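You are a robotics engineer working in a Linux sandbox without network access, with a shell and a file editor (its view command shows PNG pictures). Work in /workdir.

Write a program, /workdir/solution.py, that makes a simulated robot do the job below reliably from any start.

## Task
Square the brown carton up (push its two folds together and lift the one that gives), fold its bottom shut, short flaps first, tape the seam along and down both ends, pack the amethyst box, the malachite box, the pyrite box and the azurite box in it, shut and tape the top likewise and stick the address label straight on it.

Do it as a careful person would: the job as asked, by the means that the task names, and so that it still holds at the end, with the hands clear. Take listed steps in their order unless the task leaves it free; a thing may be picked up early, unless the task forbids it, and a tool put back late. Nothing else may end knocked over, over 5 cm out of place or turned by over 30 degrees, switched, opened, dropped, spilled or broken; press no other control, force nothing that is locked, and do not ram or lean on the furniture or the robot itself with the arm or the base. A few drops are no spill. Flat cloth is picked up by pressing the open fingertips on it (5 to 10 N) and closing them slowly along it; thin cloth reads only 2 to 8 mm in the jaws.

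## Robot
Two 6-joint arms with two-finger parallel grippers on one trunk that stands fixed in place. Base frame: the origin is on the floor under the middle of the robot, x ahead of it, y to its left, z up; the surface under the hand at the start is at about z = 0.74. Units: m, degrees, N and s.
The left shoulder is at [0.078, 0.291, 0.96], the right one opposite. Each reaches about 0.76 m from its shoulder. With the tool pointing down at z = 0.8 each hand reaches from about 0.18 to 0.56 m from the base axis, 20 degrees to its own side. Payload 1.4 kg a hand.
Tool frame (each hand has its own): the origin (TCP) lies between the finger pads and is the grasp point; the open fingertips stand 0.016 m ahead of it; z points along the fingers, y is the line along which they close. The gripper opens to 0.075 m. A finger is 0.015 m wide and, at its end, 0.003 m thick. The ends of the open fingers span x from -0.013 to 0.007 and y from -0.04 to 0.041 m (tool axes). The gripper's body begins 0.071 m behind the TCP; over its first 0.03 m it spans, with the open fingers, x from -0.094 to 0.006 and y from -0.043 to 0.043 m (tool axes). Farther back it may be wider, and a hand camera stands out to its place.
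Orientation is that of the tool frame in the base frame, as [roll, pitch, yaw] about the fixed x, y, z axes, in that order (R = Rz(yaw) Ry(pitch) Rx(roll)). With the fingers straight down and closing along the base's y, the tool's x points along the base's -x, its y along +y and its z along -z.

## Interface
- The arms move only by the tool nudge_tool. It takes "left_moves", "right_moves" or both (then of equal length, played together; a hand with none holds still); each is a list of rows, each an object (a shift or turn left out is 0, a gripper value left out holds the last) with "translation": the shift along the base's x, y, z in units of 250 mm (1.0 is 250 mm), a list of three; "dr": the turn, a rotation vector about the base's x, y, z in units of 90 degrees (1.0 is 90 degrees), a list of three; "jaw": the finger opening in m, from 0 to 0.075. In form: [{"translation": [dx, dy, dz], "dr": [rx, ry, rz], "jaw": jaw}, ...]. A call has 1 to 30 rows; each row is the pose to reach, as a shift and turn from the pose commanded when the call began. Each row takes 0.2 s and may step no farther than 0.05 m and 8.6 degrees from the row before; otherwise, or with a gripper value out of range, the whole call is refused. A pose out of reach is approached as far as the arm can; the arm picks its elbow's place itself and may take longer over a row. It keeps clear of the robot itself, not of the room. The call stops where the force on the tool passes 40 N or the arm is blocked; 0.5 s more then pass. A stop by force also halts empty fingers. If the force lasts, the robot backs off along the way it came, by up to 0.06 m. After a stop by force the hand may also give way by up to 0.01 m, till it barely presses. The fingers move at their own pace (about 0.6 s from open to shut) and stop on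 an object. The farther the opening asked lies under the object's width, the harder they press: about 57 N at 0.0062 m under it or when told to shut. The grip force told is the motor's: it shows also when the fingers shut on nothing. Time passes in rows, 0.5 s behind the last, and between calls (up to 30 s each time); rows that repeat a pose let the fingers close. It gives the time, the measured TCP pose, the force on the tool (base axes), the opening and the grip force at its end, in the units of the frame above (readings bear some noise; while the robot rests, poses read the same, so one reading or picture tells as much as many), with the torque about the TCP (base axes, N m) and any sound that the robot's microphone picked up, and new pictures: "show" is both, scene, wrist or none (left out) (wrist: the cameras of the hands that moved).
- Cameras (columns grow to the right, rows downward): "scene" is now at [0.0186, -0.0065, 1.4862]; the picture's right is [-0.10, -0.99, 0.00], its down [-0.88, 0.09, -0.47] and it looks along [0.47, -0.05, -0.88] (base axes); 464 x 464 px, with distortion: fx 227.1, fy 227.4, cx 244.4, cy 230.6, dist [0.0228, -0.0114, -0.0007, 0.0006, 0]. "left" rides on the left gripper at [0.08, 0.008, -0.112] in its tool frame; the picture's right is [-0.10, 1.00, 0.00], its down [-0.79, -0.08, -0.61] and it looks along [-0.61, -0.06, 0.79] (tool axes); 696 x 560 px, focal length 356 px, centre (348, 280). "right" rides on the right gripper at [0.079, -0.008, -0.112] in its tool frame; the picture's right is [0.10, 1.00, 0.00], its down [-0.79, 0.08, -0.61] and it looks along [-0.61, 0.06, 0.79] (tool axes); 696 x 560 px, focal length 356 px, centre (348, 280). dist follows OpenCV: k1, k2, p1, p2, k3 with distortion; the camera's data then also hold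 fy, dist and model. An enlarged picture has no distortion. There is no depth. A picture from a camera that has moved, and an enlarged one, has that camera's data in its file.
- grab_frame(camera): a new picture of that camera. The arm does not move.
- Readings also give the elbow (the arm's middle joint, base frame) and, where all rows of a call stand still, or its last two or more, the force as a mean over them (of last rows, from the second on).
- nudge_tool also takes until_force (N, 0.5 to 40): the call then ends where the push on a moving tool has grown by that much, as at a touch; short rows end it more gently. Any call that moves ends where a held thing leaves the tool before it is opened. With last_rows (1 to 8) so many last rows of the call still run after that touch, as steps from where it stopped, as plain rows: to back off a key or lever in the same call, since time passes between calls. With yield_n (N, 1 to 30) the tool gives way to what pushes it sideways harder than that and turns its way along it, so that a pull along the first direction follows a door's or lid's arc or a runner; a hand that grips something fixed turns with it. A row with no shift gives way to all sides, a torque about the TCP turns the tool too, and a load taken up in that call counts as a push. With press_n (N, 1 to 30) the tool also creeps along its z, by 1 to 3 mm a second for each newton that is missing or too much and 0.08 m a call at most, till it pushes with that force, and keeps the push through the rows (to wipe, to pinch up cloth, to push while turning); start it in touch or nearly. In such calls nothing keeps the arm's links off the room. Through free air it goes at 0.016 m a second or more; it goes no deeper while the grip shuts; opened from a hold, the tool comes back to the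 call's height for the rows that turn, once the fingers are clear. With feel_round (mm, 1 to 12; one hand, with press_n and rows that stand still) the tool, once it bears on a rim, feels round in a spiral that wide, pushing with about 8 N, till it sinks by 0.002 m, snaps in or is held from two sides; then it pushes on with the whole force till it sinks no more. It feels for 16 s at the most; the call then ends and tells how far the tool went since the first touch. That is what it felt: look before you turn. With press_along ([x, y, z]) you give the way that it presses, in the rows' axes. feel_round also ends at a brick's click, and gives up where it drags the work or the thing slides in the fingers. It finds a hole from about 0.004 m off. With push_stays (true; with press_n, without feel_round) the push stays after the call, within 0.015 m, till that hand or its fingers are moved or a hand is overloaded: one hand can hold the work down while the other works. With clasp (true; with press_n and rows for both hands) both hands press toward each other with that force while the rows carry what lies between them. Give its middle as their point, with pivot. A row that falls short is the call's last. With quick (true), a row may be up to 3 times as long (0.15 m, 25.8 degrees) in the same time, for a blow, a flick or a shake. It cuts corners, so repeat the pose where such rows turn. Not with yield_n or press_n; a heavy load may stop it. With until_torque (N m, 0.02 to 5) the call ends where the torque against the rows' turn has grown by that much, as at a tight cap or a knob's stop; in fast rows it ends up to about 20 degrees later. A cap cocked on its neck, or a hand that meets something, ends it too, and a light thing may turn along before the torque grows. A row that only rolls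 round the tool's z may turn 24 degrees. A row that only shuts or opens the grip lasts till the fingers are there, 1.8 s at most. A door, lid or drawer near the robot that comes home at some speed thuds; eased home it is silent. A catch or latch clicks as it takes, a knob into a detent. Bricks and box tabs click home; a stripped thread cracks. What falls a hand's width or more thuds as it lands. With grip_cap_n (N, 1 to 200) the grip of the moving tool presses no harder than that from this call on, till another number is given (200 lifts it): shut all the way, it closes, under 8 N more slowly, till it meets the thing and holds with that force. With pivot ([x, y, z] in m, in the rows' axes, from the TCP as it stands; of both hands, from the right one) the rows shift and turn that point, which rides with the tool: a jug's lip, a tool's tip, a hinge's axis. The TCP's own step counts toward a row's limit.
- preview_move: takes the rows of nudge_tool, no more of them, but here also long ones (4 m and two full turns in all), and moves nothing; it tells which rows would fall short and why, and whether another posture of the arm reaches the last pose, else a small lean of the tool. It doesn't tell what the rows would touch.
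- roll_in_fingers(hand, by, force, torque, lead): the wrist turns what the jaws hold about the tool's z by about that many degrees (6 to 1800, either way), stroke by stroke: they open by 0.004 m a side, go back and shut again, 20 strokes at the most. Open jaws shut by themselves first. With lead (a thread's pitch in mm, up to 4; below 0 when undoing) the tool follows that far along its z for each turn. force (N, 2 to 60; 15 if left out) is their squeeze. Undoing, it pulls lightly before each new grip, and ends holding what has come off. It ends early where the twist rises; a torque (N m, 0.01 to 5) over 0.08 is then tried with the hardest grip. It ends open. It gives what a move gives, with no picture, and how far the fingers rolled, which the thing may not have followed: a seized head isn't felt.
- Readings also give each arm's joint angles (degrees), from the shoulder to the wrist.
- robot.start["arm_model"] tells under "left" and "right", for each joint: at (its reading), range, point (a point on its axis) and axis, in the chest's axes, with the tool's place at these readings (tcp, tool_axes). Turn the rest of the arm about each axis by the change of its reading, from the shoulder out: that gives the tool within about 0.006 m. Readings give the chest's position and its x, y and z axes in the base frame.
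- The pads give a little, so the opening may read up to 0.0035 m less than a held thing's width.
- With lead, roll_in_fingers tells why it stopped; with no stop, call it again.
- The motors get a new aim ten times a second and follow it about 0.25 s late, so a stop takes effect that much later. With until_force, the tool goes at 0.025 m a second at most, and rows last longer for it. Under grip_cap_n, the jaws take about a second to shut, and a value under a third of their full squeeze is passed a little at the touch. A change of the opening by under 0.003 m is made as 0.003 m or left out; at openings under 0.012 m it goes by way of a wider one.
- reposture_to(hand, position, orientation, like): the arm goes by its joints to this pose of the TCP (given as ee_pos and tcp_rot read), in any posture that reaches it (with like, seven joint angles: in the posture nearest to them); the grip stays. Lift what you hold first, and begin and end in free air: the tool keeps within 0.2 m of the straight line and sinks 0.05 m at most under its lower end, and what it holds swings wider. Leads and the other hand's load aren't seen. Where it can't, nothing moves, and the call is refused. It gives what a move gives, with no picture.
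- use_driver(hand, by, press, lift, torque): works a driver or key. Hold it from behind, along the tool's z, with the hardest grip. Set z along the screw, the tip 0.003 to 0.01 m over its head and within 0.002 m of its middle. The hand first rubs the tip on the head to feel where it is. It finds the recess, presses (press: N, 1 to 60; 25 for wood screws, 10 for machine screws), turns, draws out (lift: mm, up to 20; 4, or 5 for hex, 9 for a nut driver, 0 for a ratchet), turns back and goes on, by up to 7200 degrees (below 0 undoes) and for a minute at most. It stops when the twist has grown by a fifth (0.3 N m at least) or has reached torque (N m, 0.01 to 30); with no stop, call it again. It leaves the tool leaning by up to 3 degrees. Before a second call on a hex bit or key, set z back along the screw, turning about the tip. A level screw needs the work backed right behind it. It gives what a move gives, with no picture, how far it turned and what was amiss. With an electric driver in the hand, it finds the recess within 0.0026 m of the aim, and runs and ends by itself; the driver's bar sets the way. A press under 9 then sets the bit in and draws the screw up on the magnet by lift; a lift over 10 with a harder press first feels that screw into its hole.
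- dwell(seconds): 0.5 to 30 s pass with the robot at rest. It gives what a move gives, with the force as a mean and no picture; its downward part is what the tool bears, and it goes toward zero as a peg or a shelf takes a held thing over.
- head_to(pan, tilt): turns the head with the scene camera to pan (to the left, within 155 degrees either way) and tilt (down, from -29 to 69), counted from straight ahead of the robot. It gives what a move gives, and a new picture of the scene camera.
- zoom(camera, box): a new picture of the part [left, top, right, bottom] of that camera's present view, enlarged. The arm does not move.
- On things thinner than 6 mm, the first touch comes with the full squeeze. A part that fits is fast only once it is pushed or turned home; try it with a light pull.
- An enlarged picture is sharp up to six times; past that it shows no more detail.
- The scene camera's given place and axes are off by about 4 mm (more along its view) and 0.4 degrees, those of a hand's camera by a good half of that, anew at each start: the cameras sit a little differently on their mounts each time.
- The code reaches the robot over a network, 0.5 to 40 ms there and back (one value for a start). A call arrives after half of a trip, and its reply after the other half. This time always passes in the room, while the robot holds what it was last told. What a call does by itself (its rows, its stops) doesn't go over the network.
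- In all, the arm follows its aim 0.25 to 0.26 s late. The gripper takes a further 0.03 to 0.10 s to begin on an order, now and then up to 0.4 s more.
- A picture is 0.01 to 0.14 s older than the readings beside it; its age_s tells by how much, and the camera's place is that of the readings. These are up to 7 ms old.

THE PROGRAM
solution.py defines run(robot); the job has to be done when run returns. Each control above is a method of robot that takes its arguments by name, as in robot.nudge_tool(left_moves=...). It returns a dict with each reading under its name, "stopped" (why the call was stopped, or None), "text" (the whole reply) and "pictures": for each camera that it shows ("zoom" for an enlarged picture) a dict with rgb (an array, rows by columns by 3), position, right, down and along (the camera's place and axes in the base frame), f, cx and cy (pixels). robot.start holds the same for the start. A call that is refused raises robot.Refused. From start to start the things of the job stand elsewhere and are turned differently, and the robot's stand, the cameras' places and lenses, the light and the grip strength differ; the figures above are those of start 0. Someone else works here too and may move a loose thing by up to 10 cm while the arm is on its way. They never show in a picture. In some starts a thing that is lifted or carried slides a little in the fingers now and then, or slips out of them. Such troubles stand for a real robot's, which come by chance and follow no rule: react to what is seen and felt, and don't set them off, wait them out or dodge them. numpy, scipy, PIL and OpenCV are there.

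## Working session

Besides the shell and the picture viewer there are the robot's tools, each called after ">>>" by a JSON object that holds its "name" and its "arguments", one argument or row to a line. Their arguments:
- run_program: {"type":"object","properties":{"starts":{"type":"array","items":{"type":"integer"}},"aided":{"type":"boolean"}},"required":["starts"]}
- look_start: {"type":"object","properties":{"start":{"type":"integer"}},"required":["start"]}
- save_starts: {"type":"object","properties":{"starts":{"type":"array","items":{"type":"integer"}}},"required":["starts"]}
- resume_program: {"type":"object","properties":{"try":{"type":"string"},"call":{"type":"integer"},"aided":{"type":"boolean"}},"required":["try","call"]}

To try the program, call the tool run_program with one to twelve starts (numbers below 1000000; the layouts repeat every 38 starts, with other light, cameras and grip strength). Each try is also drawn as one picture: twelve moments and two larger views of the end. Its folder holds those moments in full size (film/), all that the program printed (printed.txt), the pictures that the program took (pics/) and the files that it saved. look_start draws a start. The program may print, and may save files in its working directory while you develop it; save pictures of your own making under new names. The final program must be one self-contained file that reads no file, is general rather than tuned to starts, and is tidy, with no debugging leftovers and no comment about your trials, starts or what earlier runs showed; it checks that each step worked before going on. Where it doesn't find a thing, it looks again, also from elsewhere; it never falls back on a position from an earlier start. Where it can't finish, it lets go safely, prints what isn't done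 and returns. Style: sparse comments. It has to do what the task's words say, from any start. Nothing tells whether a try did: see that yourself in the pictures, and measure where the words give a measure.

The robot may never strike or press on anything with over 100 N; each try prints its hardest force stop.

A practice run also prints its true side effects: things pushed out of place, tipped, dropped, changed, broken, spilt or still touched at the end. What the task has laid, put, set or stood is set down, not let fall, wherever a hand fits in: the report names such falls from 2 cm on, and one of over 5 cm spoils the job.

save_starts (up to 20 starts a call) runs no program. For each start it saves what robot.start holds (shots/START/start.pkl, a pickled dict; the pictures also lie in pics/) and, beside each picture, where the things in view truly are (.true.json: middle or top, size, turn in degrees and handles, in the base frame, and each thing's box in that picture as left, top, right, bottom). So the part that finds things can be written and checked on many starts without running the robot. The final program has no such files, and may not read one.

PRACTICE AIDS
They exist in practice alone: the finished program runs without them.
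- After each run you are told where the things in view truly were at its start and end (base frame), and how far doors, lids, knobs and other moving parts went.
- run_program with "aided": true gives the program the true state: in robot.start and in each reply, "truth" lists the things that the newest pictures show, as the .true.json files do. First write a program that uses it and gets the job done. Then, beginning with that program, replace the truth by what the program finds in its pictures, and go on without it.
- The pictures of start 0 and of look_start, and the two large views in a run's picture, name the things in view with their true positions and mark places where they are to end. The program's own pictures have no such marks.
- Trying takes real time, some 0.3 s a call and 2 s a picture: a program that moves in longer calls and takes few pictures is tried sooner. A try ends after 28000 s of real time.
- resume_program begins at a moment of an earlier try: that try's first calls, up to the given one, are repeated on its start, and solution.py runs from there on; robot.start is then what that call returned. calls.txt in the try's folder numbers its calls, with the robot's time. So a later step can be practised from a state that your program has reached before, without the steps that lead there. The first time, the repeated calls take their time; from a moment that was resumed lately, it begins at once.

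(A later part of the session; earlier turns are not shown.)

```bash
cd /workdir && cat src/e_job.py src/f_open.py
```

```text
# --------------------------------------------------------------------- job

BOXES = ('amethyst', 'malachite', 'pyrite', 'azurite')
HEAD = (-10, 58)


class Job:
    """What is known of the things, and the ways to look at them."""

    def __init__(self, robot):
        self.robot, self.bot = robot, Bot(robot)
        self.camera = self.carton = self.label = self.gun = self.gun_home = self.gun_grip = self.spot = None
        self.boxes, self.packed = {}, []
        self.front_is_near, self.labelled = True, False
        self.table_from = 0.0
        self.attempt = 0

    def blocks(self, *but):
        things = [self.carton, self.label, self.gun, *self.boxes.values()]
        return [k for thing in things if thing is not None and thing not in but for k in thing.blocks()]

    def travel(self, goal, *but, pace=0.04):
        self.bot.travel(goal, self.blocks(*but), pace)

    def park(self, *hands):
        self.travel({h: (*links(h, PARK)[4:], None) for h in hands or HANDS})

    def turn_head(self, pan, tilt):
        self.camera = Picture(self.bot.note(self.robot.head_to(pan=pan, tilt=tilt))['pictures']['scene'])

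    def shade(self):
        middles, radii = [], []
        for h in HANDS:
            pose = self.bot.read(h)
            shoulder, elbow = links(h, joints(h, *pose)[0])[:2]
            hand = self.bot.balls(h, pose)
            middles += [hand[0], np.linspace(shoulder, elbow, 7), np.linspace(elbow, hand[0][-7], 4)]
            radii += [hand[1] + 0.005, np.full(7, 0.062), np.linspace(0.075, 0.045, 4)]
        return np.vstack(middles), np.concatenate(radii)

    def look(self, P, span):
        """An enlarged picture by the head's camera of so many metres round a point."""
        half = int(np.clip(self.camera.scale(P) * span / 2, 39, 230))
        u, v = (int(np.clip(c, half, 464 - half)) for c in self.camera.pixel(P))
        reply = self.bot.note(self.robot.zoom(camera='scene', box=[u - half, v - half, u + half, v + half]))
        return Picture(reply['pictures']['zoom'], self.shade())

    def look_from(self, hand):
        data = dict(self.bot.note(self.robot.grab_frame(camera=hand))['pictures'][hand])
        data['position'] = vec(*data['position']) - self.bot.offset[hand]
        fingers = hand_balls(self.bot.width(hand))[7:]
        p, R = self.bot.read(hand)
        return Picture(data, (p - self.bot.offset[hand] + fingers[:, :3] @ R.T, fingers[:, 3]))

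    def search(self, finders):
        """Runs each finder on views of the table till it has its thing; then from other poses of the head."""
        found = {}
        for head in (HEAD, (15, 52), (-35, 52)):
            if head != HEAD:
                self.turn_head(*head)
            views = ((0.46, 0.22), (0.45, -0.15), (0.47, -0.5)) if head == HEAD else ((0.3, 0.35), (0.6, 0.2), (0.6, -0.3), (0.3, -0.3))
            pics = [self.look((x, y, TABLE), 0.6) for x, y in views]
            for name, finder in finders.items():
                found[name] = found.get(name) or finder(pics)
            if all(found.values()):
                break
        if head != HEAD:
            self.turn_head(*HEAD)
        missing = [name for name, thing in found.items() if thing is None]
        if missing:
            raise Trouble('not found: ' + ', '.join(missing))
        return found

    def find(self, name, finder, last, span):
        """Looks for a thing where it was, then with the arms out of the way, then all over the table."""
        thing = finder([self.look(level(last.centre, 0.77), span)])
        if thing is None:
            self.park()
            thing = finder([self.look(level(last.centre, 0.77), span + 0.2)]) or self.search({name: finder})[name]
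        return thing

    def see_carton(self, wide=False, **state):
        guess = replace(self.carton, **state)
        pic = self.look(level(guess.centre, 0.85), 0.55 if wide else 0.42)
        carton = find_carton(pic, guess, wide)
        if carton is None and not wide:
            return self.see_carton(wide=True, **state)
        if carton is None:
            raise Trouble('the carton is not as expected')
        self.carton = carton
        return pic

    def boxes_stay(self):
        """Whether the boxes on the table still lie where they did, as far as they can be seen."""
        if not self.boxes:
            return True
        pic = self.look(level(np.mean([box.centre for box in self.boxes.values()], axis=0), 0.77), 0.6)
        return all(shows_box(pic, name, box, self.carton.blocks() + self.label.blocks()) for name, box in self.boxes.items())

    def look_round(self):
        """With the arms out of the way, finds all that lies on the table."""
        self.park()
        finders = {name: lambda pics, name=name: find_box(pics, name) for name in BOXES if name not in self.packed}
        found = self.search({**finders, 'tape gun': find_gun, **({} if self.labelled else {'label': find_label})})
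        self.boxes = {name: found[name] for name in finders}
        self.gun, self.label = found['tape gun'], found.get('label', self.label)
        if self.carton is None:
            self.carton = self.search({'carton': find_flat})['carton']
        if self.carton.stance == 'flat':
            self.carton = self.find('carton', find_flat, self.carton, 0.6)

    def hover(self, goal, height):
        """Brings the hands over a goal that depends on the carton, and looks till both agree."""
        for _ in range(3):
            before = self.carton
            self.travel({h: raised(pose, height) for h, pose in goal().items()})
            self.bot.settle(*goal())
            self.see_carton()
            if not before.differs(self.carton, 0.02, 10):
                return
        raise Trouble('the carton does not stay put')


def survey(job):
    job.bot.travel({h: (*links(h, PARK)[4:], None) for h in HANDS}, [block((0.55, 0, TABLE), (0.7, 1.4, 0.2), 0)])
    job.turn_head(*HEAD)
    job.look_round()
    job.gun_home = job.gun
    # What lies on the table tells how near its front edge comes at least.
    job.table_from = min(c[0] - np.abs(R[0]) @ half for c, half, R in job.blocks(job.label))
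    job.spot = work_spot(job)


def calibrate(job):
    """Shows the fingertips to the head's camera, which tells how its view lies to each arm's readings."""
    bot, offsets = job.bot, {h: [] for h in HANDS}
    for x, y in ((0.0, 0.05), (0.03, 0.09), (-0.02, 0.07), (0.04, 0.04)):
        job.travel({h: bot.pose(h, job.spot + vec(x, y * s - 0.03, 0.815), down(0, 0, -35 * s), 0) for h, s in SIDE.items()})
        bot.settle(*HANDS)
        pic = job.look((bot.point('left') + bot.point('right')) / 2, 0.3)
        for h in HANDS:
            seen = find_tip(pic, bot.point(h), bot.read(h)[1])
            if seen is not None:
                offsets[h].append(level(bot.point(h) - seen))
        if all(len(found) >= 2 for found in offsets.values()):
            break
    if not all(offsets.values()):
        raise Trouble('the fingertips are not to be seen')
    bot.offset = {h: bot.offset[h] + np.median(found, axis=0) for h, found in offsets.items()}


def distance(P, thing):
    return gap(level(P, TABLE + 0.006)[None], 0, [(c, half + UP, R) for c, half, R in thing.blocks()])


def work_spot(job):
    """Where the carton can stand and turn, within reach of both arms and with few boxes in the way."""
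    def cost(P):
        return (sum(distance(P, box) < 0.15 for box in job.boxes.values()) + 5 * abs(P[0] - 0.37) + 2 * abs(P[1] + 0.07)
                + 100 * max(0, apart(P, (0.06, 0.3)) - 0.52) + 300 * max(0, job.table_from + 0.06 - P[0])
                + 300 * max(0, 0.16 - distance(P, job.label)) + 100 * max(0, 0.15 - distance(P, job.gun)))
    return min((vec(x, y, 0) for x in np.arange(0.34, 0.475, 0.01) for y in np.arange(-0.17, 0.005, 0.01)), key=cost)


# ------------------------------------------------------ opening the carton

class Folds:
    """Fingertips at both folds of the flat carton.

    It only gives to a push between its two layers. At the fold that stays, closed tips on the table meet that
    height; at the other, the hand leans with its fingers a little apart, one on the table and one at the fold.
    """
    JAW = 0.012

    def __init__(self, bot, carton, along, lean=26):
        self.bot, self.carton, self.along, self.lean = bot, carton, along, lean
        self.stay, self.lift = ('right', 'left') if carton.turned else ('left', 'right')
        self.side = SIDE[self.stay]
        self.across = carton.right * self.side
        self.foot = carton.place((along, 0, TABLE)) - self.across * 0.175
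        self.at = {self.stay: vec(-0.003, -0.003 * self.side, 0.016), self.lift: vec(-0.003, (self.JAW / 2 + 0.003) * self.side, 0.016)}
        self.floor = {self.stay: 0.003, self.lift: 0.008}

    def points(self, angle, out=0.0):
        fold = self.foot + self.across * (0.21 + 0.14 * cos(angle) + out) + UP * 0.14 * sin(angle)
        return {self.stay: self.foot - self.across * out + UP * self.floor[self.stay], self.lift: fold + UP * self.floor[self.lift]}

    def pose(self, hand, P, side, force):
        return self.bot.pose(hand, P, down(self.carton.yaw, 0, -side * SIDE[hand]), self.JAW * (hand == self.lift), self.at[hand], force)

    def goal(self, angle, force=0.0, out=0.0, up=0.0, bear=0.0):
        P = self.points(angle, out)
        push = unit(P[self.stay] - P[self.lift]) * force - UP * bear * 0.6 * (angle == 0)
        return {self.stay: self.pose(self.stay, P[self.stay] + UP * up, np.interp(angle, (30, 80), (26, 34)), self.across * force - UP * bear),
                self.lift: self.pose(self.lift, P[self.lift] + UP * up, self.lean, push)}

    def span(self):
        return np.linalg.norm(self.bot.point('left', self.at['left']) - self.bot.point('right', self.at['right']))

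    def balls(self):
        balls = [self.bot.balls(h, pose) for h, pose in self.goal(0, out=0.02).items()]
        return np.vstack([m for m, _ in balls]), np.concatenate([r for _, r in balls])

    def reach(self):
        return min(room(h, pose) for angle, force, up in ((0, 0, 0.04), (10, 20, 0), (92, 4, 0))
                   for h, pose in self.goal(angle, force, up=up).items())


def between(a, b, t):
    return replace(a, centre=a.centre + (b.centre - a.centre) * t, yaw=a.yaw + (b.yaw - a.yaw) * t)


def opened(flat):
    return replace(flat, centre=flat.centre + flat.right * (0.07 if flat.turned else -0.07), stance='lying')


def plan_folds(job):
    """Where the flat is best opened, and the balls that fill the room which this takes."""
    bot, flat, fixed = job.bot, job.carton, job.blocks(job.carton, *job.boxes.values())
    side = -1 if flat.turned else 1
    ideal = job.spot + vec(0.02, -0.03 - 0.07 * side, 0)
    rim = dots(rectangle(0.118, 0.177, TABLE + 0.005), 0.025)[0]
    leaning = np.array([(x, (0.18 + d) * side, TABLE + d) for x in np.linspace(-0.118, 0.118, 9) for d in (0.015, 0.033, 0.055, 0.075)])

    def rate(there, along):
        folds = Folds(bot, there, along)
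        clasp = Clasp(opened(there).middle + there.ahead * -0.026 * side, there.yaw, -22 if side > 0 else 6).goal(bot, out=0.025, up=0.03)
        card = np.vstack([between(flat, there, t).place(rim) for t in (0.35, 0.7, 1)] + [there.place(leaning)])
        middles, radii = folds.balls()
        balls = np.vstack([middles, card]), np.r_[radii, np.full(len(card), -0.006)]
        reach = min(folds.reach(), *(room(h, pose) + 4 for h, pose in clasp.items()))
        cost = (sum(gap(*balls, box.blocks()) < 0.012 for box in job.boxes.values())
                + 300 * max(0, 0.016 - gap(*balls, fixed)) + 0.3 * max(0, 10 - reach)
                + 100 * max(0, job.table_from + 0.07 - min(there.centre[0], folds.foot[0] + 0.045))
                + 4 * apart(there.centre, ideal) + 0.01 * abs(there.yaw) + 3 * abs(along) + 0.4 * (there is not flat))
        return cost, folds, balls
    places = [flat] + [replace(flat, centre=ideal + vec(x, y, 0), yaw=yaw) for x in np.arange(-0.08, 0.061, 0.02)
                       for y in np.arange(-0.1, 0.101, 0.02) for yaw in (-12, 0, 12)]
    return min((rate(there, along) for there in places for along in (-0.035, 0)), key=lambda r: r[0])[1:]


def on_flat(bot, flat, force=np.zeros(3), up=0.0):
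    """Closed fingertips on top of the flat carton."""
    goal = {}
    for h, s in SIDE.items():
        P = flat.place((-0.03, 0.075 * s, TABLE + 0.013 + up))
        more = np.clip((apart(P, (0.06, 0.3 * s)) - 0.45) * 8, 0, 1)
        goal[h] = bot.pose(h, P, down(0, 8 + 12 * more, -(22 + 6 * more) * s), 0, vec(0, 0, 0.016), force)
    return goal


def slide_flat(job, there):
    bot, flat = job.bot, job.carton
    job.travel(on_flat(bot, flat, up=0.03))
    bot.settle(*HANDS)
    press = -UP * 4
    drag = press + (there.centre - flat.centre) / max(apart(there.centre, flat.centre), 0.02) * 3.5
    bot.go(on_flat(bot, flat), on_flat(bot, flat, press), step=0.008)
    bot.go(*[on_flat(bot, between(flat, there, t), drag) for t in np.linspace(0, 1, 5)], step=0.01)
    bot.go(on_flat(bot, there, press / 2), on_flat(bot, there), on_flat(bot, there, up=0.04), step=0.01)
    job.carton = there


def come_to_folds(job):
    """Makes room, slides the flat to its place and brings the hands over its folds."""
    for _ in range(4):
        folds, balls = plan_folds(job)
        if clear_boxes(job, balls):
            continue
        for _ in range(3):
            if job.carton.differs(folds.carton, 0.009, 4):
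                slide_flat(job, folds.carton)
            job.travel(folds.goal(0, out=0.02, up=0.06))
            job.bot.settle(*HANDS)
            job.carton, score = fit(job.look(level(job.carton.centre, 0.76), 0.55), job.carton, 0.04, 10)
            if score < 0.42 or not job.carton.differs(folds.carton, 0.011, 5):
                break
        if score >= 0.42 and job.boxes_stay():
            return Folds(job.bot, job.carton, folds.along, (26, 24, 28, 22, 27)[job.attempt % 5])
        job.look_round()
    raise Trouble('there is no room to open the carton')


def push_open(job):
    bot, folds = job.bot, come_to_folds(job)
    stay, lift = folds.stay, folds.lift

    def give_up(why, *angles):
        bot.go(*[folds.goal(a, 6, bear=2) for a in angles], folds.goal(0), folds.goal(0, out=0.015), step=0.012)
        raise Trouble(why)
    bot.go(folds.goal(0, out=0.02, up=0.012), hold=1)
    bot.go(folds.goal(0, out=0.02, up=-0.008), step=0.007)
    felt = {h: bot.point(h, folds.at[h])[2] - TABLE for h in HANDS}
    if any(felt[h] > folds.floor[h] + 0.007 + 0.002 * job.attempt for h in HANDS):
        raise Trouble('something lies under the fingers')
    folds.floor = felt
    bot.go(folds.goal(0, 2, bear=2.5), folds.goal(0, 5, bear=3), folds.goal(0, 8, bear=5), step=0.008)
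    flat = folds.span()
    for angle, force, bear in ((5, 14, 5), (6, 20 + min(job.attempt, 3), 5), (16, 17, 4), (30, 12, 3), (45, 8, 2)):
        if folds.span() < 0.312 - 0.0005 * angle:
            give_up('a finger slipped off its fold')
        bot.go(folds.goal(angle, force, bear=bear), step=0.012, turn=4)
    if flat - folds.span() < 0.012:
        give_up('the carton did not open', 30, 15, 0)
    bot.go(*[folds.goal(angle, force, bear=2) for angle, force in ((60, 6), (75, 5), (92, 4))], step=0.012, turn=4)
    job.carton = opened(job.carton)

    # Leaned well past square for a while, the creases spring back to square.
    def corner(angle, force, up=0.0):
        return {lift: folds.pose(lift, folds.points(angle)[lift] + UP * up, np.interp(angle, (92, 125), (folds.lean, 12)),
                                 -(UP + folds.across * 0.35 * (angle < 125)) * force)}
    bot.go(corner(94, 5), step=0.01)
    bot.go({stay: folds.goal(92, out=0.012)[stay]}, {stay: folds.goal(92, out=0.025, up=0.05)[stay]})
    job.park(stay)
    bot.go(*[corner(angle, 6) for angle in (105, 120, 132, 140)], step=0.012)
    bot.wait(10)
    bot.go(corner(125, 3), corner(110, 0, 0.002), corner(95, 0, 0.004), corner(85, 0, 0.008), corner(80, 0, 0.05), step=0.012)


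def square_up(job):
    if job.carton.stance == 'flat':
        push_open(job)
    job.park()
    job.see_carton()


@dataclass(frozen=True, eq=False)
class Clasp:
    """Closed fingertips on both end walls.

    pitch turns the hands about the line between them. The right one is set off by askew and the left one
    against it, so that their push shears the carton.
    """
    point: np.ndarray
    yaw: float
    pitch: float = 0.0
    askew: tuple = (0, 0, 0)

    def goal(self, bot, force=0.0, out=0.0, up=0.0, bear=0.0):
        goal, turn = {}, rot(UP, self.yaw)
        for h, s in SIDE.items():
            P = self.point + turn @ (EY * (LENGTH / 2 + 0.0025 + out) - self.askew) * s + UP * up
            goal[h] = bot.pose(h, P, turn @ rot(EY, self.pitch) @ down(0, 0, -32 * s), 0, vec(0, -0.003 * s, 0.015),
                               turn @ EY * -s * force + UP * bear)
        return goal


def take_by_ends(job, grip, force, **how):
    """Clasps the carton at a point that is counted from its middle."""
    def clasp():
        return Clasp(job.carton.middle + rot(UP, job.carton.yaw) @ grip, job.carton.yaw, **how)
    bot = job.bot
    job.hover(lambda: clasp().goal(bot, out=0.025), 0.03)
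    bot.go(clasp().goal(bot, out=0.02))
    bot.settle(*HANDS)
    bot.go(clasp().goal(bot), clasp().goal(bot, force), step=0.008)
    return clasp()


def let_go(bot, clasp):
    bot.go(clasp.goal(bot), clasp.goal(bot, out=0.025), step=0.01)
    bot.go(clasp.goal(bot, out=0.035, up=0.03))


def tip_over(job, way, grip=np.zeros(3), askew=np.zeros(3), **state):
    """Lifts the carton by its centre of weight, turns it as far as the wrists go and rolls it on over its edge to the work spot."""
    bot, force = job.bot, 3.5
    carton, there = job.carton, replace(job.carton, centre=job.spot, yaw=0, skew=0, **state)
    end = there.middle + rot(EY, 90 * way) @ grip

    def utmost(point, yaw, pitches):
        fine = [p for p in pitches if min(room(h, pose) for h, pose in Clasp(point, yaw, p).goal(bot, out=0.03, up=0.03).items()) > 4]
        return fine[0] if fine else pitches[-1]
    ahead, back = np.arange(-48, -10, 3), np.arange(27, 0, -3)
    first = utmost(carton.middle + rot(UP, carton.yaw) @ grip, carton.yaw, ahead if way > 0 else back)
    last = utmost(end, 0, back if way > 0 else ahead)
    start = take_by_ends(job, grip, force, pitch=first, askew=askew)
    job.carton = there
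    edge = level(end - EX * way * (WALL / 2 + FLAP if there.stance == 'lying' else WIDTH / 2), TABLE)
    roll = [Clasp(edge + rot(EY, (a - 90) * way) @ (end - edge), 0, last, rot(EY, a * way) @ askew)
            for a in np.linspace(abs(last - first), 90, 5)]
    top = TABLE + np.linalg.norm(end - edge) + 0.015
    over = Clasp(level((start.point + roll[0].point) / 2, top), start.yaw / 2, (4 * first + last) / 5, rot(EY, 15 * way) @ askew)
    bot.go(over.goal(bot, force, bear=0.35), replace(roll[0], point=level(roll[0].point, top)).goal(bot, force, bear=0.35), step=0.008, turn=4)
    bot.go(*[clasp.goal(bot, force, bear=-0.2) for clasp in roll], step=0.008)
    let_go(bot, roll[-1])
    job.see_carton()


def stand_up(job):
    """The fingertips bear against the creases, which would let the carton sag."""
    if job.carton.stance == 'lying':
        job.front_is_near = not job.carton.turned
        way = 1 if job.front_is_near else -1
        tip_over(job, way, askew=UP * 0.005 * way, stance='bottom up')
    straighten(job)


def turn_upright(job):
    if job.carton.stance == 'bottom up':
        tip_over(job, 1, UP * -0.011, stance='lying')
    if job.carton.stance == 'lying':
        tip_over(job, 1, EX * -0.011, stance='upright', flaps=UNFOLDED)
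        job.front_is_near = not job.front_is_near


def straighten(job, yaw=0.0):
    """Slides the standing carton back to the work spot, and square, where it has drifted."""
    for _ in range(3):
        skew = job.carton.skew
        if not job.carton.differs(Thing(job.spot, yaw), 0.018, 7) and -5 < skew < 12:
            return
        askew = EX * (0.018 if skew < -3 else 0.005 * (job.carton.stance == 'bottom up' and skew < 6))
        take_by_ends(job, np.zeros(3), 3, pitch=-14, askew=askew)
        job.carton = replace(job.carton, centre=job.spot, yaw=yaw, skew=0)
        there = Clasp(job.carton.middle, yaw, -14, askew)
        job.bot.go(there.goal(job.bot, 3), step=0.01, turn=3)
        let_go(job.bot, there)
        job.see_carton()


def cheeks(bot, M, yaw, force=0.0, out=0.0):
    """Closed fingertips on both long walls, for any yaw from 0 to -180."""
    def through(*values):
        return np.interp(-yaw, (0, 90, 180), values)
    more = max(0, M[0] - 0.39) * 250
    axes = {'left': down(through(0, -10, 0), through(33, 18, 25 + more), through(-33, -35, -47)),
            'right': down(0, through(5 + more, 10, 33), 33)}
    return {h: bot.pose(h, M - heading(yaw) * SIDE[h] * (WIDTH / 2 + 0.008 + out) - UP * 0.018, axes[h], 0,
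                        force=heading(yaw) * SIDE[h] * force) for h in HANDS}


def turn_round(job):
    """Turns the shut carton end for end."""
    bot = job.bot
    job.hover(lambda: cheeks(bot, job.carton.at(), job.carton.yaw, out=0.025), 0.045)
    M, yaw = job.carton.at(), job.carton.yaw
    there = level(job.spot, M[2])
    bot.go(cheeks(bot, M, yaw, out=0.025))
    bot.settle(*HANDS)
    bot.go(cheeks(bot, M, yaw), cheeks(bot, M, yaw, 3), step=0.012)
    bot.go(*[cheeks(bot, M + (there - M) * t, yaw + (-190 - yaw) * t, 3) for t in np.linspace(0, 1, 30)[1:]], turn=7)
    free = cheeks(bot, there, -190, out=0.02)
    bot.go(free, {h: raised(pose, 0.045) for h, pose in free.items()}, step=0.015)
    job.front_is_near = not job.front_is_near
    job.carton = replace(job.carton, centre=job.spot, yaw=10)
    job.park()
    job.see_carton(wide=True)
    straighten(job)
```

```bash
cd /workdir && cat src/g_flaps.py src/h_boxes.py
```

```text
# ------------------------------------------------------------------- flaps

def short_flaps(bot, carton, angle, force):
    """The inner fingertip of each open hand on its short flap."""
    goal, reach = {}, np.interp(angle, (30, 80), (0.056, 0.046))
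    for h in HANDS:
        s = SIDE[h]
        inward = carton.right * s
        way, push = inward * sin(angle) + UP * cos(angle), inward * cos(angle) - UP * sin(angle)
        R = down(carton.yaw, 14, -s * np.interp(angle, (30, 110), (24, 4)))
        goal[h] = bot.pose(h, carton.at(-s * LENGTH / 2, -0.022, -0.004) + way * reach - push * 0.006, R, 0.075,
                           vec(-0.003, -s * 0.039, 0.013), push * force)
    return goal


def fold_short_flaps(job):
    """Folds both in and nips each to its wall for a while, which sets the crease so far that they stay down."""
    bot = job.bot
    job.hover(lambda: short_flaps(bot, job.carton, -25, 0), 0.03)
    carton = job.carton

    def nip(depth, jaw, force):
        return {h: bot.pose(h, carton.at(-SIDE[h] * 0.102, -0.022, -depth), down(carton.yaw, 14, -4 * SIDE[h]), jaw, force=-UP * force)
                for h in HANDS}
    bot.go(short_flaps(bot, carton, -20, 0))
    bot.settle(*HANDS)
    bot.go(*[short_flaps(bot, carton, a, f) for a, f in ((-5, 0), (5, 2), (20, 3.5), (40, 4), (60, 4.5), (80, 4.5), (100, 4), (125, 4))], step=0.01)
    for jaw in (0.055, 0.03, 0.014):
        bot.go(nip(0.036, jaw, 2), hold=2, grip_cap_n=12)
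    bot.wait(12)
    bot.go(nip(0.03, 0.075, 1), hold=3)
    bot.go(*[short_flaps(bot, carton, a, 0) for a in (110, 90, 70)], step=0.008)
    bot.go({h: bot.shifted(h, UP * 0.06) for h in HANDS})
    job.carton = replace(carton, flaps=(0, 98, 0, 98))


def long_flaps(carton, angle):
    """For each hand the place of its fingertip, its axes and the way that it pushes: left the near flap, right the far one."""
    reach, thick = np.interp(angle, (50, 90), (0.057, 0.05)), np.interp(angle, (0, 90), (0.010, 0.006))
    more = max(0, carton.centre[0] - 0.39) * 250
    touch = {}
    for h, lean in (('left', 12), ('right', 10 + more)):
        s = SIDE[h]
        inward = carton.ahead * s
        way, push = inward * sin(angle) + UP * cos(angle), inward * cos(angle) - UP * sin(angle)
        hinge = carton.at(-s * np.interp(angle, (50, 85), (0, 0.012)), -s * WIDTH / 2)
        touch[h] = hinge + way * reach - push * thick, down(carton.yaw, lean, -33 * s), push
    return touch


def fold_long_flaps(job):
    bot = job.bot
    force = {h: 0.0 for h in HANDS}

    def goal(angle, share=1.0):
        return {h: bot.pose(h, P, R, 0, force=push * force[h] * share) for h, (P, R, push) in long_flaps(job.carton, angle).items()}
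    job.hover(lambda: goal(-22), 0.04)
    bot.go(goal(-20))
    bot.settle(*HANDS)
    for angle, least in ((-5, 0), (3, 2), (12, 4), (24, 5), (36, 5), (48, 5), (60, 5), (75, 5), (90, 5)):
        force = {h: max(force[h], least) for h in HANDS}
        for _ in range(3):
            bot.go(goal(angle), step=0.012)
            lag = {h: (P - bot.point(h)) @ push for h, (P, _, push) in long_flaps(job.carton, angle).items()}
            if angle > 0:
                force = {h: np.clip(force[h] + 100 * lag[h], 0, 11) for h in HANDS}
            if max(lag.values()) < 0.008:
                break
        if max(lag.values()) > 0.024:
            bot.go(goal(0, 0.3), goal(-20, 0), step=0.01)
            raise Trouble('the long flaps catch on the short ones')
    bot.go(goal(92, 1.3))
    bot.wait(12)
    bot.go(goal(80, 0.7), goal(65, 0.3), goal(50, 0), goal(30, 0), step=0.008)
    bot.go({h: bot.shifted(h, UP * 0.04) for h in HANDS})
    job.carton = replace(job.carton, flaps=(54, 98, 54, 98))


def fold_shut(job):
    for fold in (fold_short_flaps, fold_long_flaps):
        straighten(job)
        fold(job)
        job.park()
        job.see_carton()


# ------------------------------------------------------------------- boxes

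GRIP_AT = vec(0, 0, 0.008)
GRIP_Z = TABLE + BOX[2] - 0.006


@dataclass(frozen=True)
class Grip:
    """A way to take a box; turn is counted from fingers that close across its width."""
    hand: str
    turn: float
    lean: float = 0.0
    side: float = 0.0

    @property
    def span(self):
        return BOX[1] if self.turn % 180 == 0 else BOX[0]

    def pose(self, bot, box, back=0.0, jaw=None, force=None):
        R = down(box.yaw + self.turn, self.lean, self.side)
        return bot.pose(self.hand, box.place(UP * GRIP_Z) - unit(R[:, 2] - UP) * back, R, jaw, GRIP_AT, force)

    def margin(self, bot, box, blocks):
        """Above 0 where the hand can reach the box so and keeps clear of the blocks."""
        poses = [self.pose(bot, box, back, min(self.span + 0.022, 0.075)) for back in (0, 0.055)]
        reach = min(room(self.hand, pose) for pose in poses)
        if reach < 0:
            return reach - 100
        return min(reach - 5, 1000 * min(gap(*bot.balls(self.hand, pose), blocks) for pose in poses) - 6)

    def merit(self, bot, box, blocks):
        return min(self.margin(bot, box, blocks), 4) - abs(self.lean) / 15 - abs(self.side) / 8 - (self.hand == 'right') - (self.span > 0.05)


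PACKING_GRIPS = [Grip('left', turn, lean) for turn in (0, 180) for lean in (0, 8, -8)]
OTHER_GRIPS = [Grip(hand, turn, lean, side) for hand in HANDS for turn in (0, 180, 90, -90)
               for lean in (0, 15, -15, 30, -30, 42) for side in (0, 12, -12, 22, -22)]


def take_box(job, name, grips):
    """Lifts a box, with the hand's own camera for the last of the way; gives the grip."""
    bot = job.bot
    for _ in range(3):
        box = job.boxes[name]
        grip = max(grips, key=lambda g: g.merit(bot, box, job.blocks(box)))
        hand, jaw = grip.hand, min(grip.span + 0.022, 0.075)
        if grip.margin(bot, box, job.blocks(box)) < -12:
            raise Trouble(f'the {name} box cannot be reached')
        job.park(*(h for h in HANDS if h != hand))
        job.travel({hand: grip.pose(bot, box, 0.055, jaw)})
        bot.settle(hand)
        pic = job.look_from(hand)
        seen, score = fit(pic, box, 0.022, 12, 0.012)
        if score > 0.55 and shows_box(pic, name, seen):
            break
        job.look_round()
    else:
        raise Trouble(f'the {name} box does not stay put')
    bot.go({hand: grip.pose(bot, seen, 0.028, jaw)})
    bot.settle(hand)
    bot.go({hand: grip.pose(bot, seen, 0, jaw)}, step=0.01)
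    bot.settle(hand)
    bot.grip(hand, 0, rows=7, grip_cap_n=12)
    if abs(bot.width(hand) - grip.span) > 0.007:
        bot.grip(hand, jaw)
        raise Trouble(f'the {name} box is not in the fingers')
    R = grip.pose(bot, seen)[1]
    corners = np.array([(x, y, z) for x in (-0.02, 0.02) for y in (-0.011, 0.011) for z in (-0.013, -0.003)])
    bot.load[hand] = (np.column_stack([corners @ rot(UP, seen.yaw).T @ R + GRIP_AT, np.full(8, 0.014)]),)
    del job.boxes[name]
    bot.go({hand: grip.pose(bot, seen, 0.055)}, step=0.012)
    return grip


def check_held(job, grip):
    if abs(job.bot.width(grip.hand) - grip.span) > 0.007:
        raise Trouble('a box slipped from the fingers')


def plan_move(job, name, balls):
    """A place for a box where it is out of the way and easy to take, and a grip that brings it there."""
    bot, box = job.bot, job.boxes[name]
    near, crowded = job.blocks(box), job.blocks(box) + room_for_work(job)
    pic = job.look((0.4, 0.2, TABLE), 0.7)
    plain = cv2.blur(((np.abs(pic.light) < 0.55) & (np.abs(pic.yellow - 0.35) < 0.2)).astype(np.float32), (3, 3))
    patch = np.array([(x, y, TABLE) for x in np.linspace(-0.04, 0.04, 7) for y in np.linspace(-0.04, 0.04, 7)])

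    def cost(trial):
        nearest = min(distance(trial.centre, other) for other in (job.label, job.gun, *job.boxes.values()) if other is not box)
        if trial.centre[0] < job.table_from + 0.03 or nearest < 0.055 or distance(trial.centre, job.carton) < 0.04:
            return np.inf
        seen = trial.place(patch)[pic.shows(trial.place(patch), job.blocks())]
        return (apart(trial.centre, (0.36, 0.2)) + 2 * max(0, 0.085 - nearest) + in_the_way(job, trial, balls, crowded, 0.008)
                + (1 - pic.sample(plain, seen).mean() if len(seen) > 20 else 0.2))
    places = [Box(vec(x, y, 0), yaw) for x in np.arange(0.22, 0.55, 0.025) for y in np.arange(-0.05, 0.43, 0.025) for yaw in (0, -45)]
    places = sorted(((cost(trial), trial) for trial in places), key=lambda rated: rated[0])
    plans = []
    for grip in sorted(OTHER_GRIPS, key=lambda g: -g.merit(bot, box, near))[:8]:
        fits = ((price, there) for price, trial in places if price < np.inf
                for there in (trial, replace(trial, yaw=trial.yaw + 180)) if grip.margin(bot, there, near) > 0)
        price, there = next(fits, (np.inf, None))
        plans.append((price - 0.05 * grip.merit(bot, box, near), there, grip))
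    price, there, grip = min(plans, key=lambda plan: plan[0])
    if there is None:
        raise Trouble(f'there is no free place for the {name} box')
    return there, grip


def room_for_work(job):
    return Carton(job.spot, 0, 'upright').blocks()


def in_the_way(job, box, balls, blocks, spare=0.0):
    return (gap(*balls, box.blocks()) < 0.012 + spare or distance(job.spot, box) < 0.145 + spare
            or max(grip.margin(job.bot, box, blocks) for grip in PACKING_GRIPS) < spare * 400)


def move_box(job, name, there, grip):
    bot, hand = job.bot, grip.hand
    take_box(job, name, [grip])
    job.travel({hand: grip.pose(bot, there, 0.055)}, pace=0.025)
    check_held(job, grip)
    bot.go({hand: grip.pose(bot, there, 0.012)}, {hand: grip.pose(bot, there, 0, force=-UP * 3)}, step=0.008)
    bot.load[hand] = ()
    bot.grip(hand, min(grip.span + 0.02, 0.075))
    bot.go({hand: grip.pose(bot, there, 0.06)}, step=0.015)
    job.boxes[name] = there


def clear_boxes(job, balls=(np.zeros((1, 3)), 0.0)):
    """Moves the boxes that lie in the way, or where they could not be taken for packing; tells whether there were any."""
    moved = False
    for name in sorted(job.boxes, key=lambda n: apart(job.boxes[n].centre, (0.06, 0.3))):
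        if in_the_way(job, job.boxes[name], balls, job.label.blocks() + room_for_work(job)):
            job.park()
            move_box(job, name, *plan_move(job, name, balls))
            moved = True
    if moved:
        job.look_round()
    return moved


PACKING_YAW = 30
SLOTS = ((0.031, -1), (-0.031, -1), (0.031, 1), (-0.031, 1))


def stow_pose(bot, grip, carton, slot, ahead, height, jaw=None):
    """The left hand with its camera outside the nearer long wall, leaning only as far as its reach asks."""
    right, row = slot
    P = carton.at(right, ahead * row, height - carton.hinge)
    for side in range(0, 29, 2):
        pose = bot.pose('left', P, rot(carton.ahead, -side) @ down(carton.yaw - 90 * (1 + row), grip.lean), jaw, GRIP_AT)
        if room('left', pose) > 6:
            break
    return pose


def stow(job, grip, slot):
    bot = job.bot
    rest = GRIP_Z + 0.006

    def path(carton, *points, jaw=None):
        return [{'left': stow_pose(bot, grip, carton, slot, ahead, height, jaw)} for ahead, height in points]
    for _ in range(3):
        job.travel(path(job.carton, (0.027, 0.96))[0], pace=0.025)
        bot.settle('left')
        check_held(job, grip)
        seen, score = fit(job.look_from('left'), job.carton, 0.022, 8, 0.012)
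        print('   stow', slot, round(score, 2), mm(seen.centre - job.carton.centre), round(seen.yaw - job.carton.yaw))
        if score < 0.3:
            job.park('left')
            job.see_carton()
            continue
        bot.go(*path(seen, (0.027, 0.95), (0.028, 0.89), (0.036, 0.84)), step=0.015)
        bot.settle('left')
        bot.go(*path(seen, (0.039, 0.81), (0.039, rest)), step=0.008, hold=1)
        print('   at', mm(rot(UP, seen.yaw).T @ (bot.point('left', GRIP_AT) - seen.at() + UP * seen.hinge)))
        if bot.point('left', GRIP_AT)[2] - seen.centre[2] < rest + 0.014:
            break
        bot.go(*path(seen, (0.034, 0.84), (0.028, 0.89), (0.027, 0.96)), step=0.015)
    else:
        raise Trouble('a box does not go into the carton')
    check_held(job, grip)
    bot.load['left'] = ()
    bot.grip('left', BOX[1] + 0.008, rows=5)
    bot.go(*path(seen, (0.037, 0.81), (0.034, 0.85), (0.028, 0.89), (0.027, 0.96)), step=0.015)
    job.look_from('left')


def pack(job):
    straighten(job, PACKING_YAW)
    job.look_round()
    while job.boxes:
        margins = {name: max(grip.margin(job.bot, box, job.blocks(box)) for grip in PACKING_GRIPS) for name, box in job.boxes.items()}
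        name = max(margins, key=margins.get)
        if margins[name] < -3 and clear_boxes(job):
            continue
        stow(job, take_box(job, name, PACKING_GRIPS), SLOTS[len(job.packed)])
        job.packed.append(name)
        job.park()
        job.see_carton()
```

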